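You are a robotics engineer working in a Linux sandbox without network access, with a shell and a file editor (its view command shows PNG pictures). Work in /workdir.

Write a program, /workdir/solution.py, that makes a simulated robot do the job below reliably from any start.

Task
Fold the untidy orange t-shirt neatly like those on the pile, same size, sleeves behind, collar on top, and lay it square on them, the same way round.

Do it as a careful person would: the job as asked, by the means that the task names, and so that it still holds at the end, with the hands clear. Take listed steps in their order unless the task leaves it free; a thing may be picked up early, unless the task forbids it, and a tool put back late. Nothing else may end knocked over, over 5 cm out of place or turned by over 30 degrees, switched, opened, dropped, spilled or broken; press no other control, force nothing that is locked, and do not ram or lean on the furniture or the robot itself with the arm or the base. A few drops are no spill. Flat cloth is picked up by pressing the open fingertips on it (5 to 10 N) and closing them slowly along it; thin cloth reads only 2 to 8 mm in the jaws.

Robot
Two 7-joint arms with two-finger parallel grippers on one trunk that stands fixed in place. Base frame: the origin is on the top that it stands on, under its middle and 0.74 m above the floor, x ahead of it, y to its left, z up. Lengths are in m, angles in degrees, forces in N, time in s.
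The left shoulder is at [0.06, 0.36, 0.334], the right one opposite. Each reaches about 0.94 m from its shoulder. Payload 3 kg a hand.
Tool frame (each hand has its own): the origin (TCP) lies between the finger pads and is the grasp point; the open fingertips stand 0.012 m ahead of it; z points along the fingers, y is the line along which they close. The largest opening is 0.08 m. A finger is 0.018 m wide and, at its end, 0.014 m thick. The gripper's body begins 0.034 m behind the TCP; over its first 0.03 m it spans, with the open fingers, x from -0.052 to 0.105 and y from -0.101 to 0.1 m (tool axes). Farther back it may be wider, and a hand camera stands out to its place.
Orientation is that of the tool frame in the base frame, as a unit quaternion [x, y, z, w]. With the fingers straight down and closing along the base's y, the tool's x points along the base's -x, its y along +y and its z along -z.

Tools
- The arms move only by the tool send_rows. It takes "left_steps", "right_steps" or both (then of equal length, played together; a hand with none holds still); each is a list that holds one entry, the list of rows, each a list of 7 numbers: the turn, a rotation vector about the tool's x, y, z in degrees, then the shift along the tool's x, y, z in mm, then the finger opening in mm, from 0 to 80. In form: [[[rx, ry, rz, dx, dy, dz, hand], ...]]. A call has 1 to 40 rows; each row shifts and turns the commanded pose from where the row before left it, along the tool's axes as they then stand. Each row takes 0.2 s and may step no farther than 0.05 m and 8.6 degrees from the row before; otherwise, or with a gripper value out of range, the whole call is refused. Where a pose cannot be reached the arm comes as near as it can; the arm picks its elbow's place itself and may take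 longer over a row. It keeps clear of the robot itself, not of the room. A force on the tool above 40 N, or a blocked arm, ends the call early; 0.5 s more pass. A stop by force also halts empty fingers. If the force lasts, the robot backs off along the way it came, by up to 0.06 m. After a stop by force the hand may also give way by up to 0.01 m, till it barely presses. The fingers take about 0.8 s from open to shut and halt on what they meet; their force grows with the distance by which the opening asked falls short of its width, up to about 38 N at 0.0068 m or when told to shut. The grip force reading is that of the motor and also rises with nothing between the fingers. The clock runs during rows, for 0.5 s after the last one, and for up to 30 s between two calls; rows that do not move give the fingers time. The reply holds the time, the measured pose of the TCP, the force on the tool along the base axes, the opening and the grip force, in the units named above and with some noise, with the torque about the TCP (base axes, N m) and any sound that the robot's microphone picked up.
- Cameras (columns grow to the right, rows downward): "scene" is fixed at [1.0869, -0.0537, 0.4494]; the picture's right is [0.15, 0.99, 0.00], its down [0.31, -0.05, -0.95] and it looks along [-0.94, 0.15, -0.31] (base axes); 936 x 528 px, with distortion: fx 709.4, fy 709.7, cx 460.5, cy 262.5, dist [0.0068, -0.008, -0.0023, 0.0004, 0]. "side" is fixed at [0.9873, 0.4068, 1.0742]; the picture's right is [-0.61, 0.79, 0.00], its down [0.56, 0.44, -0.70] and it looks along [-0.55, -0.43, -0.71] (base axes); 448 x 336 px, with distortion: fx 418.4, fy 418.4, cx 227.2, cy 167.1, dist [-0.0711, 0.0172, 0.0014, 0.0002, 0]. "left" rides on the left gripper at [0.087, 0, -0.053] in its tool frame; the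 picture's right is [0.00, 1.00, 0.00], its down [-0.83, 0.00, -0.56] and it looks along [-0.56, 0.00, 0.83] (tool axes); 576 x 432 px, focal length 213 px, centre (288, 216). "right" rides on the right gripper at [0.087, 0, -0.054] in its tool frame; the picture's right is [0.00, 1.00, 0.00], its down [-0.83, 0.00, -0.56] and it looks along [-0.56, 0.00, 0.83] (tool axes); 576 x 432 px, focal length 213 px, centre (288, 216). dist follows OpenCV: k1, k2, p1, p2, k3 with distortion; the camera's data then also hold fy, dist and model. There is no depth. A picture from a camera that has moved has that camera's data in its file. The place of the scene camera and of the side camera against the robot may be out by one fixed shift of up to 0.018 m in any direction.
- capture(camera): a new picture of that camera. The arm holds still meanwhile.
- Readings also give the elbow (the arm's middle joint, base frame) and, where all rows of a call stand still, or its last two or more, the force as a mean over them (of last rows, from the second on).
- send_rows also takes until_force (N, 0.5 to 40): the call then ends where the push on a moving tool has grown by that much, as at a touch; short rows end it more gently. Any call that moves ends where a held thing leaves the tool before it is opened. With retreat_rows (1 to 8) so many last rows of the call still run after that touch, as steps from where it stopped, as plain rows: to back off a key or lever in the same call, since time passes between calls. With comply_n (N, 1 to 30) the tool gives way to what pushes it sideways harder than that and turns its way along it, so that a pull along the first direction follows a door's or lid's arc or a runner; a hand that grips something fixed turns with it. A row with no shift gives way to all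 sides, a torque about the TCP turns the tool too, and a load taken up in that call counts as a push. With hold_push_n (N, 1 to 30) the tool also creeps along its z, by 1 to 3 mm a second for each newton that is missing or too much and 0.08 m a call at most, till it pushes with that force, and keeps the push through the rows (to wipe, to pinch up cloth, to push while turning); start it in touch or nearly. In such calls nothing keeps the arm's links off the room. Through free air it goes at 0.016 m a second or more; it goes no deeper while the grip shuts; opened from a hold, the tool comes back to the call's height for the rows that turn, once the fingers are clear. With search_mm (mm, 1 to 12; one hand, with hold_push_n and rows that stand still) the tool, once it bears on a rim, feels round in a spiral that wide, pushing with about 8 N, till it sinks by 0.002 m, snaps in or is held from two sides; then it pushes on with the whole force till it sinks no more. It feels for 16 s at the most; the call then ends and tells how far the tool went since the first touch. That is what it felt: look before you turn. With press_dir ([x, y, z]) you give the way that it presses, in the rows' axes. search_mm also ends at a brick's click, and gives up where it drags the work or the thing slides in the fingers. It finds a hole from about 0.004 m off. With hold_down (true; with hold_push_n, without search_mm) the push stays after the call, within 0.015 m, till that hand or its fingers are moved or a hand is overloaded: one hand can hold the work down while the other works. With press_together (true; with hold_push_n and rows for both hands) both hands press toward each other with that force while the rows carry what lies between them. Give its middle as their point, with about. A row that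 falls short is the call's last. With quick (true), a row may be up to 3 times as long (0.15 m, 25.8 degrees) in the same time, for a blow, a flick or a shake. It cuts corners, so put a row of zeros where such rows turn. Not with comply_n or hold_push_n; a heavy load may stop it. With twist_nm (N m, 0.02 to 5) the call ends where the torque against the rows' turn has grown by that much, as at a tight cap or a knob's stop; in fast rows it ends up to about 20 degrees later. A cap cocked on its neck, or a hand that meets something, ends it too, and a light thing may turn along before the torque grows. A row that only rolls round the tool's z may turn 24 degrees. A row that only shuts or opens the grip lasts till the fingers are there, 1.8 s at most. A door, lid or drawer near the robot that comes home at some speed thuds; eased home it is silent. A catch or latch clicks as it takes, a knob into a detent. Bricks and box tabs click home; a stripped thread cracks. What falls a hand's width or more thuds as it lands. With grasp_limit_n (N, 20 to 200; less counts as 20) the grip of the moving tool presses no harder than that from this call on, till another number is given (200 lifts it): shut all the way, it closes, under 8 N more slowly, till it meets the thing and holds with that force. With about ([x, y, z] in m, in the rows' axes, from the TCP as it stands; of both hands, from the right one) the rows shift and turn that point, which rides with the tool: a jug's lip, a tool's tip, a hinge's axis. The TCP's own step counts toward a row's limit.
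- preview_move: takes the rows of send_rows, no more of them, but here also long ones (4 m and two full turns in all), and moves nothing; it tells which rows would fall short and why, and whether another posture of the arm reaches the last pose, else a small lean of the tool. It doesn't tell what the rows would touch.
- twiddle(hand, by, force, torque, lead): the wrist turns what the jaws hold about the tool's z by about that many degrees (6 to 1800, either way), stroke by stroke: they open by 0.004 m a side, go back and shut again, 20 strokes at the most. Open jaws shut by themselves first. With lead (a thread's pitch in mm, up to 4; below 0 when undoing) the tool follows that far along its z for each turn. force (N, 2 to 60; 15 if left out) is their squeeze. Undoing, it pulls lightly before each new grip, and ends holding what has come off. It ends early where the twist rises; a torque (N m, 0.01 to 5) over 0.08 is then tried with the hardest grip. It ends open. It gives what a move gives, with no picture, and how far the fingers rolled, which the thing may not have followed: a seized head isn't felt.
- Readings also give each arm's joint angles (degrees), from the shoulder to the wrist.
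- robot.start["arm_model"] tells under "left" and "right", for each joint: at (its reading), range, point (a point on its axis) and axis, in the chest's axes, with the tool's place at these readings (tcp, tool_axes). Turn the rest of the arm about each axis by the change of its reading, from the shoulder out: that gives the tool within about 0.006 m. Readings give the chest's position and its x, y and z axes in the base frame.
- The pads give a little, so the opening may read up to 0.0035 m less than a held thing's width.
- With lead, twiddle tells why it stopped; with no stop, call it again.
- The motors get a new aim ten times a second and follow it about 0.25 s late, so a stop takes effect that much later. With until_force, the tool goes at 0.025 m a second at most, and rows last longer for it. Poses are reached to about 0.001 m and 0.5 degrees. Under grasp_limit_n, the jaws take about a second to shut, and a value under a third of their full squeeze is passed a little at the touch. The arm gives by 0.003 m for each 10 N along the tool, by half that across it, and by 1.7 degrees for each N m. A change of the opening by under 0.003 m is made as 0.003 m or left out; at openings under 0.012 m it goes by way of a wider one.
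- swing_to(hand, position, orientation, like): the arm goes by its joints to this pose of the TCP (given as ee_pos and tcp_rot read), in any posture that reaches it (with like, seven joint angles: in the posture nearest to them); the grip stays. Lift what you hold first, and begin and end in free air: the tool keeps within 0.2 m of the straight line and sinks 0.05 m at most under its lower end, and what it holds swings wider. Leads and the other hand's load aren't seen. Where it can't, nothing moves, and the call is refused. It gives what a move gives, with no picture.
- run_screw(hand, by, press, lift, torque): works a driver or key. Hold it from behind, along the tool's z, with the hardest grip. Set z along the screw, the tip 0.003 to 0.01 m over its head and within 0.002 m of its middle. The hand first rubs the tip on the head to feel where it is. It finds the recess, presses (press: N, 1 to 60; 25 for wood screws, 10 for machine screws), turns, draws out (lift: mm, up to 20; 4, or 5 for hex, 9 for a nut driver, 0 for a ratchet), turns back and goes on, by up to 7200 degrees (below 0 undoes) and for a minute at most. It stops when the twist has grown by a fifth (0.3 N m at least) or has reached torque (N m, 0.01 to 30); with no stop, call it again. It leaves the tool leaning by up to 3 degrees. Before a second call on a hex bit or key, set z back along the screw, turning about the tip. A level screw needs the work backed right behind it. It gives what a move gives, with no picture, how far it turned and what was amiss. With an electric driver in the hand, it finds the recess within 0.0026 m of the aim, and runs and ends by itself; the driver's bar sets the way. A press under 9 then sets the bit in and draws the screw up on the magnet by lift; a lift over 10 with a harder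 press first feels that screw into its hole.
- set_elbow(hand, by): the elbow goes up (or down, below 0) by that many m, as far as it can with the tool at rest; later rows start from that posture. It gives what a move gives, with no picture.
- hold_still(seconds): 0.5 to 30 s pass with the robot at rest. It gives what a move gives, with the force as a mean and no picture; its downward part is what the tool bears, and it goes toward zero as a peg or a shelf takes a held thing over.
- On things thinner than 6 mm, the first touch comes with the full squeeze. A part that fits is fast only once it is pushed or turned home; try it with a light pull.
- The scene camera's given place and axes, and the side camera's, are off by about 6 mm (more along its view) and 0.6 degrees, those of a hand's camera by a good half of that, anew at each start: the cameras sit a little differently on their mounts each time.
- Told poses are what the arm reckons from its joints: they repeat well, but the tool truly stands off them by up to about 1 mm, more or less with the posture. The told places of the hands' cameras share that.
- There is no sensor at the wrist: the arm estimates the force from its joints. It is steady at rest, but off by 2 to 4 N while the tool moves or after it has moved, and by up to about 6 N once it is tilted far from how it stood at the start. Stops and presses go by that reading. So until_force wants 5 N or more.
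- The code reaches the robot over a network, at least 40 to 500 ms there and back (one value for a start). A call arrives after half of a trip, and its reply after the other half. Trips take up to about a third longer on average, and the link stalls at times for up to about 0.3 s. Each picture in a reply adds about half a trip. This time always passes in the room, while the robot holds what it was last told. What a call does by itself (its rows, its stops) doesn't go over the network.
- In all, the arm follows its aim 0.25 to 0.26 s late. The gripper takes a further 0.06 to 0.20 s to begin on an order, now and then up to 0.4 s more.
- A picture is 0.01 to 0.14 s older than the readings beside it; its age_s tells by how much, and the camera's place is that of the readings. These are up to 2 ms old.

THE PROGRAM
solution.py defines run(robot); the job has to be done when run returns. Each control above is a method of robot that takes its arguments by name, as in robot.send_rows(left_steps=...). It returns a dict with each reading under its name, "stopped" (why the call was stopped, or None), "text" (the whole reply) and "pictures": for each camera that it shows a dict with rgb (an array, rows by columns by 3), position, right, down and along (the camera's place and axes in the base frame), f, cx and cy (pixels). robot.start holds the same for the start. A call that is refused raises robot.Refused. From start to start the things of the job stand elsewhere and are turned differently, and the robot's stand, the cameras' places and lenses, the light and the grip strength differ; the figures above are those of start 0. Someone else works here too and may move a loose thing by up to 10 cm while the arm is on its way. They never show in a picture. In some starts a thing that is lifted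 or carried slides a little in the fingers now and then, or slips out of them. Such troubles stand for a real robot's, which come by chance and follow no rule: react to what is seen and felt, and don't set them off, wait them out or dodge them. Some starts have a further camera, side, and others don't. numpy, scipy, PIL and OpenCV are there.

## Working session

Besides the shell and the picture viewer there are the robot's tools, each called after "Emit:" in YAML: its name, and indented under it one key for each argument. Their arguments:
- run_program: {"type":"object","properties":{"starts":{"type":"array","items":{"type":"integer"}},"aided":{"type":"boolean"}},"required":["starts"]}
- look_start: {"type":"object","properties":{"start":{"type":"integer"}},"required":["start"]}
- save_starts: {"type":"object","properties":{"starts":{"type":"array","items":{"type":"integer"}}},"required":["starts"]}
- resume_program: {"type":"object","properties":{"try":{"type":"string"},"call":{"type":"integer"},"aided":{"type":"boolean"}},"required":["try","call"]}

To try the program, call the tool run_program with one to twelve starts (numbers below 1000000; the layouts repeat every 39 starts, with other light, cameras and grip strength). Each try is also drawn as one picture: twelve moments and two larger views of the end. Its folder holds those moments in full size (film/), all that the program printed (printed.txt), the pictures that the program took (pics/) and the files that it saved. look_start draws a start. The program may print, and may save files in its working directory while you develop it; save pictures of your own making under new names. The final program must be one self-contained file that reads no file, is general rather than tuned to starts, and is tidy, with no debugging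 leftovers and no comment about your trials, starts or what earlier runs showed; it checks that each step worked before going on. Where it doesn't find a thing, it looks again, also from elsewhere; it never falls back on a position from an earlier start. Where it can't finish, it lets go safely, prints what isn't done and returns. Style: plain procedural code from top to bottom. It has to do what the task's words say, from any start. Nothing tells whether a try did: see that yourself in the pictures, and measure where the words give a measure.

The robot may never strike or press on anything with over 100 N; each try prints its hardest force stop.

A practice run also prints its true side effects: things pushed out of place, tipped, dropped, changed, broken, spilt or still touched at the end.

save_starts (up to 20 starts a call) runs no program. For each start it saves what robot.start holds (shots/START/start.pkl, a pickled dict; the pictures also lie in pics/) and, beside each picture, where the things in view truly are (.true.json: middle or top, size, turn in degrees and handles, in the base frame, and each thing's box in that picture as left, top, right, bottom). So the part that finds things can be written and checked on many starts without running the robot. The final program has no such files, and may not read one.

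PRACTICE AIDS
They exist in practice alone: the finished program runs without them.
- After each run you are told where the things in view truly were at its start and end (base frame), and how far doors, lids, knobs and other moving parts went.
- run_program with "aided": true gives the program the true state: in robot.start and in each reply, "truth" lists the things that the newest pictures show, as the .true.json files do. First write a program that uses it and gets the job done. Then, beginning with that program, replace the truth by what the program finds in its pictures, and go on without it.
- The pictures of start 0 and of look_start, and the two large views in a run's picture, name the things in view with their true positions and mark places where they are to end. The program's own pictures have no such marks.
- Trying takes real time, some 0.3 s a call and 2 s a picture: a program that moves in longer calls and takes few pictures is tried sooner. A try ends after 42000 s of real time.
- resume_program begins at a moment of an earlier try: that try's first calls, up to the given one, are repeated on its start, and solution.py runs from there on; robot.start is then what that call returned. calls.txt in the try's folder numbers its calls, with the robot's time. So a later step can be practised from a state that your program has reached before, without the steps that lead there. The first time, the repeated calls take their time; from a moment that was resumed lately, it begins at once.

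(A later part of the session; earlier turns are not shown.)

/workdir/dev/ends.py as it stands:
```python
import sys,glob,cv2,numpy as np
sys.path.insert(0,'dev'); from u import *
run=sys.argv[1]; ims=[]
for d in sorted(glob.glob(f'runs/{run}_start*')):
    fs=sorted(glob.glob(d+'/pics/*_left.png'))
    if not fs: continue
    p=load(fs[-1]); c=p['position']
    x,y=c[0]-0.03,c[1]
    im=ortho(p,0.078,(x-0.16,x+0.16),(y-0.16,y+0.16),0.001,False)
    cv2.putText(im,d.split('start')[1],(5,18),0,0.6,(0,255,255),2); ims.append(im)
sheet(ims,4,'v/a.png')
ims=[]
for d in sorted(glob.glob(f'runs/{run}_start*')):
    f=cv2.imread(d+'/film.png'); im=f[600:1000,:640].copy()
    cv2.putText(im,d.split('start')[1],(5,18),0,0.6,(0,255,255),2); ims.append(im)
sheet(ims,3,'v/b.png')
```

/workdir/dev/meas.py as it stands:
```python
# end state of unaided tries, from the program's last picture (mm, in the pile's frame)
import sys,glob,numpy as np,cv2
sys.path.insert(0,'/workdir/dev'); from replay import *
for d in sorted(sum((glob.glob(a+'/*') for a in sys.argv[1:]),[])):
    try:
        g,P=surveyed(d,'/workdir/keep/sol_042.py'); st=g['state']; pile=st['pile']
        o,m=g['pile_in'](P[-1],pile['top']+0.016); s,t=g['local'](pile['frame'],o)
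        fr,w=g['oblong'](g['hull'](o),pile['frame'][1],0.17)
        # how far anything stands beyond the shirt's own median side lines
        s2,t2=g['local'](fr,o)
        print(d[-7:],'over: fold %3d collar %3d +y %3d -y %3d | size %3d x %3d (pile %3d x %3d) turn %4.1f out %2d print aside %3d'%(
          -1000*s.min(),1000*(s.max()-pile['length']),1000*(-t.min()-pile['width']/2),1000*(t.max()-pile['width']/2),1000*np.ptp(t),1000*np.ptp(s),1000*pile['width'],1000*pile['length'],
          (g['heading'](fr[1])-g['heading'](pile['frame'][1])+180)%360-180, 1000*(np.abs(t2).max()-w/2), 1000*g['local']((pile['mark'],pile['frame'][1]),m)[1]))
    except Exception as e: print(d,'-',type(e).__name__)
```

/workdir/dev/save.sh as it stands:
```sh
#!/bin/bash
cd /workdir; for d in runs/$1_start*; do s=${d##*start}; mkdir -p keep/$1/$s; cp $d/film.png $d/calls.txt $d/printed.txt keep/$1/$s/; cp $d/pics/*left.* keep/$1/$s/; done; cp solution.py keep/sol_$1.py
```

```bash
cd /workdir; cmp solution.py keep/sol_064.py && echo same; dev/save.sh 067; python dev/meas.py keep/067; python dev/ends.py 067; cut -c1-170 runs/067_start606/calls.txt | sed -n 1,135p
```

```text
same
067/601 over: fold  14 collar   8 +y  -2 -y   3 | size 177 x 235 (pile 177 x 213) turn  4.2 out  5 print aside  -5
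067/606 over: fold  16 collar  -2 +y   4 -y   7 | size 189 x 227 (pile 176 x 213) turn  3.5 out  1 print aside  -4
067/621 over: fold   7 collar   3 +y   3 -y  -1 | size 179 x 225 (pile 177 x 215) turn  1.5 out  3 print aside  -6
067/622 over: fold  11 collar  -1 +y   5 -y  -2 | size 181 x 226 (pile 179 x 216) turn -0.2 out  3 print aside  -4
067/623 over: fold   9 collar   9 +y  -4 -y   0 | size 175 x 233 (pile 178 x 214) turn  0.0 out  0 print aside  -2
1 0.1 s preview_move
2 2.5 s send_rows
3 2.6 s capture
4 3.0 s preview_move
5 5.4 s send_rows
6 5.6 s capture
7 5.8 s preview_move
8 8.4 s send_rows
9 8.6 s capture
10 8.8 s preview_move
11 11.7 s send_rows
12 12.0 s capture
13 12.5 s preview_move
14 15.2 s send_rows
15 15.3 s capture
16 18.0 s swing_to
17 21.0 s swing_to
18 21.1 s preview_move
19 21.3 s preview_move
20 23.5 s send_rows
21 23.6 s capture
22 24.8 s send_rows
23 26.0 s send_rows
24 31.3 s send_rows
25 31.5 s preview_move
26 36.3 s send_rows
27 36.5 s capture
28 40.0 s swing_to
29 43.0 s swing_to
30 43.2 s preview_move
31 45.4 s send_rows
32 45.5 s capture
33 46.8 s send_rows
34 47.8 s send_rows
35 53.7 s send_rows
36 53.8 s preview_move
37 58.4 s send_rows
38 58.6 s capture
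39 62.2 s swing_to
40 65.2 s swing_to
41 65.3 s preview_move
42 67.5 s send_rows
43 67.7 s capture
44 68.8 s send_rows
45 70.5 s send_rows
46 72.7 s send_rows
47 74.0 s send_rows
48 78.2 s send_rows
49 85.5 s send_rows
50 87.9 s send_rows
51 88.1 s preview_move
52 91.3 s send_rows
53 91.5 s capture
54 95.1 s send_rows
55 96.5 s send_rows
56 100.4 s send_rows
57 102.3 s send_rows
58 103.8 s send_rows
59 107.7 s send_rows
60 107.8 s preview_move
61 111.6 s send_rows
62 111.8 s capture
63 116.1 s send_rows
64 116.3 s preview_move
65 118.9 s send_rows
66 119.0 s capture
67 120.2 s send_rows
68 121.9 s send_rows
69 124.3 s send_rows
70 127.4 s send_rows
71 130.2 s send_rows
72 133.4 s send_rows
73 133.6 s preview_move
74 137.0 s send_rows
75 137.1 s capture
76 141.2 s send_rows
77 141.4 s preview_move
78 143.8 s send_rows
79 143.9 s capture
80 145.1 s send_rows
81 146.8 s send_rows
82 149.4 s send_rows
83 152.5 s send_rows
84 160.0 s send_rows
85 162.4 s send_rows
86 162.6 s preview_move
87 166.2 s send_rows
88 166.4 s capture
89 169.4 s swing_to
90 172.0 s swing_to
91 172.2 s preview_move
92 173.8 s send_rows
93 173.9 s capture
94 175.3 s send_rows
95 176.8 s send_rows
96 179.1 s send_rows
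97 180.9 s send_rows
98 184.2 s send_rows
99 187.2 s send_rows
100 187.4 s preview_move
101 190.9 s send_rows
102 191.0 s capture
103 191.4 s preview_move
104 195.0 s send_rows
105 195.1 s capture
106 198.2 s swing_to
107 200.9 s swing_to
108 201.1 s preview_move
109 203.2 s send_rows
110 203.3 s capture
111 204.5 s send_rows
112 206.0 s send_rows
113 208.5 s send_rows
114 210.0 s send_rows
115 216.1 s send_rows
116 220.4 s send_rows
117 223.5 s send_rows
118 226.0 s send_rows
119 229.4 s send_rows
120 238.0 s send_rows
121 246.7 s send_rows
122 248.2 s send_rows
123 249.4 s send_rows
124 249.5 s preview_move
125 252.1 s send_rows
126 252.2 s capture
127 252.5 s preview_move
128 254.2 s send_rows
129 254.3 s capture
```

View /workdir/v/a.png

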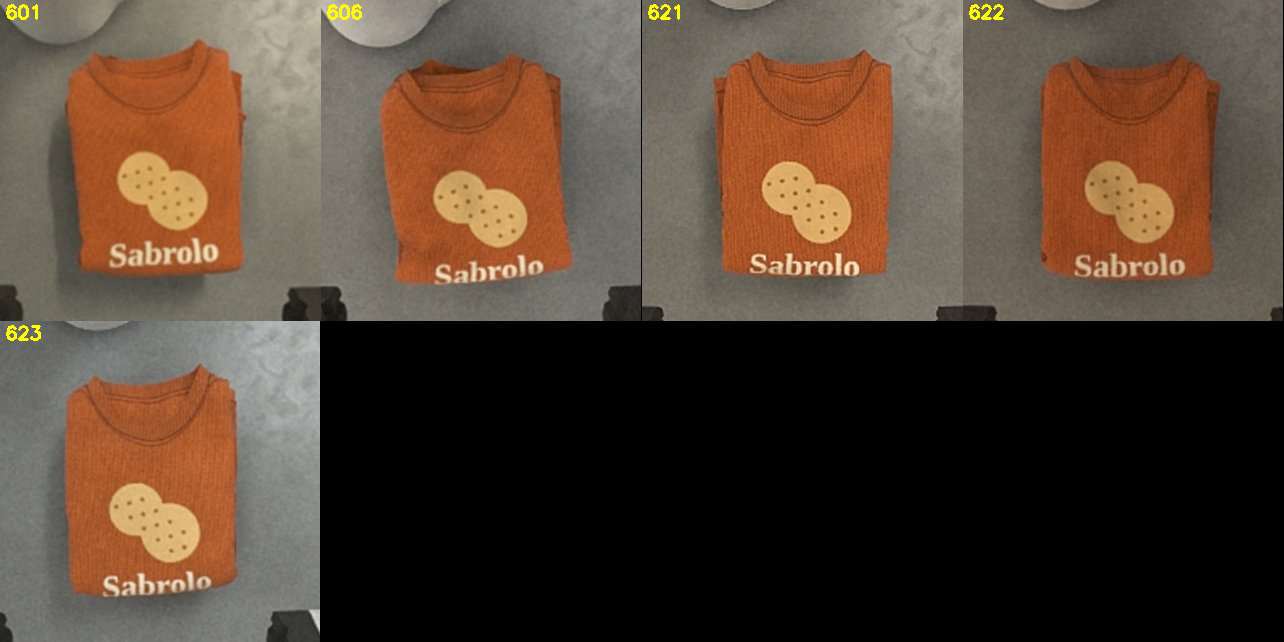

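View /workdir/runs/067_start606/film.png

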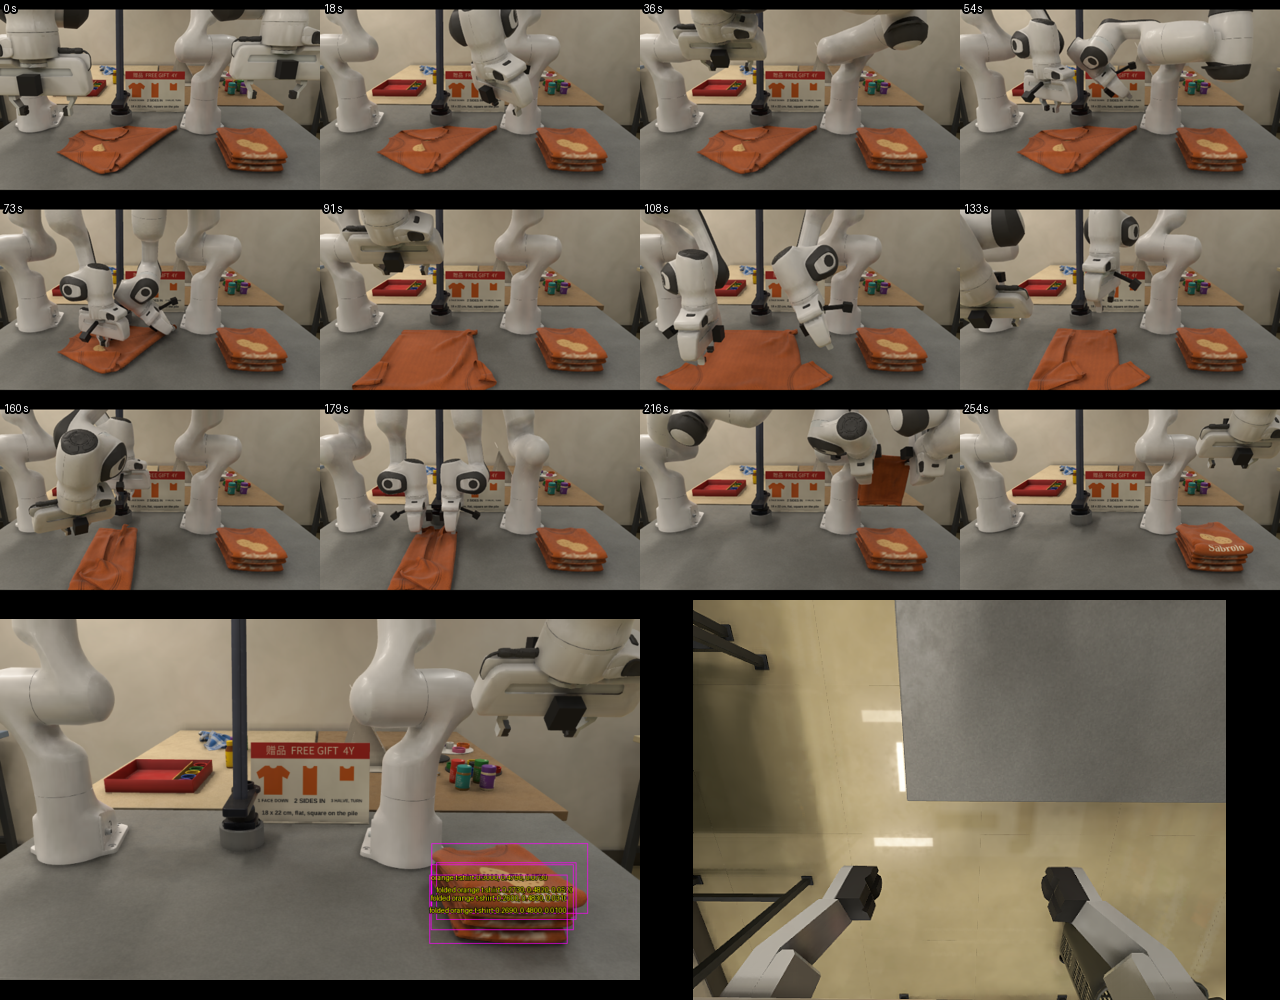

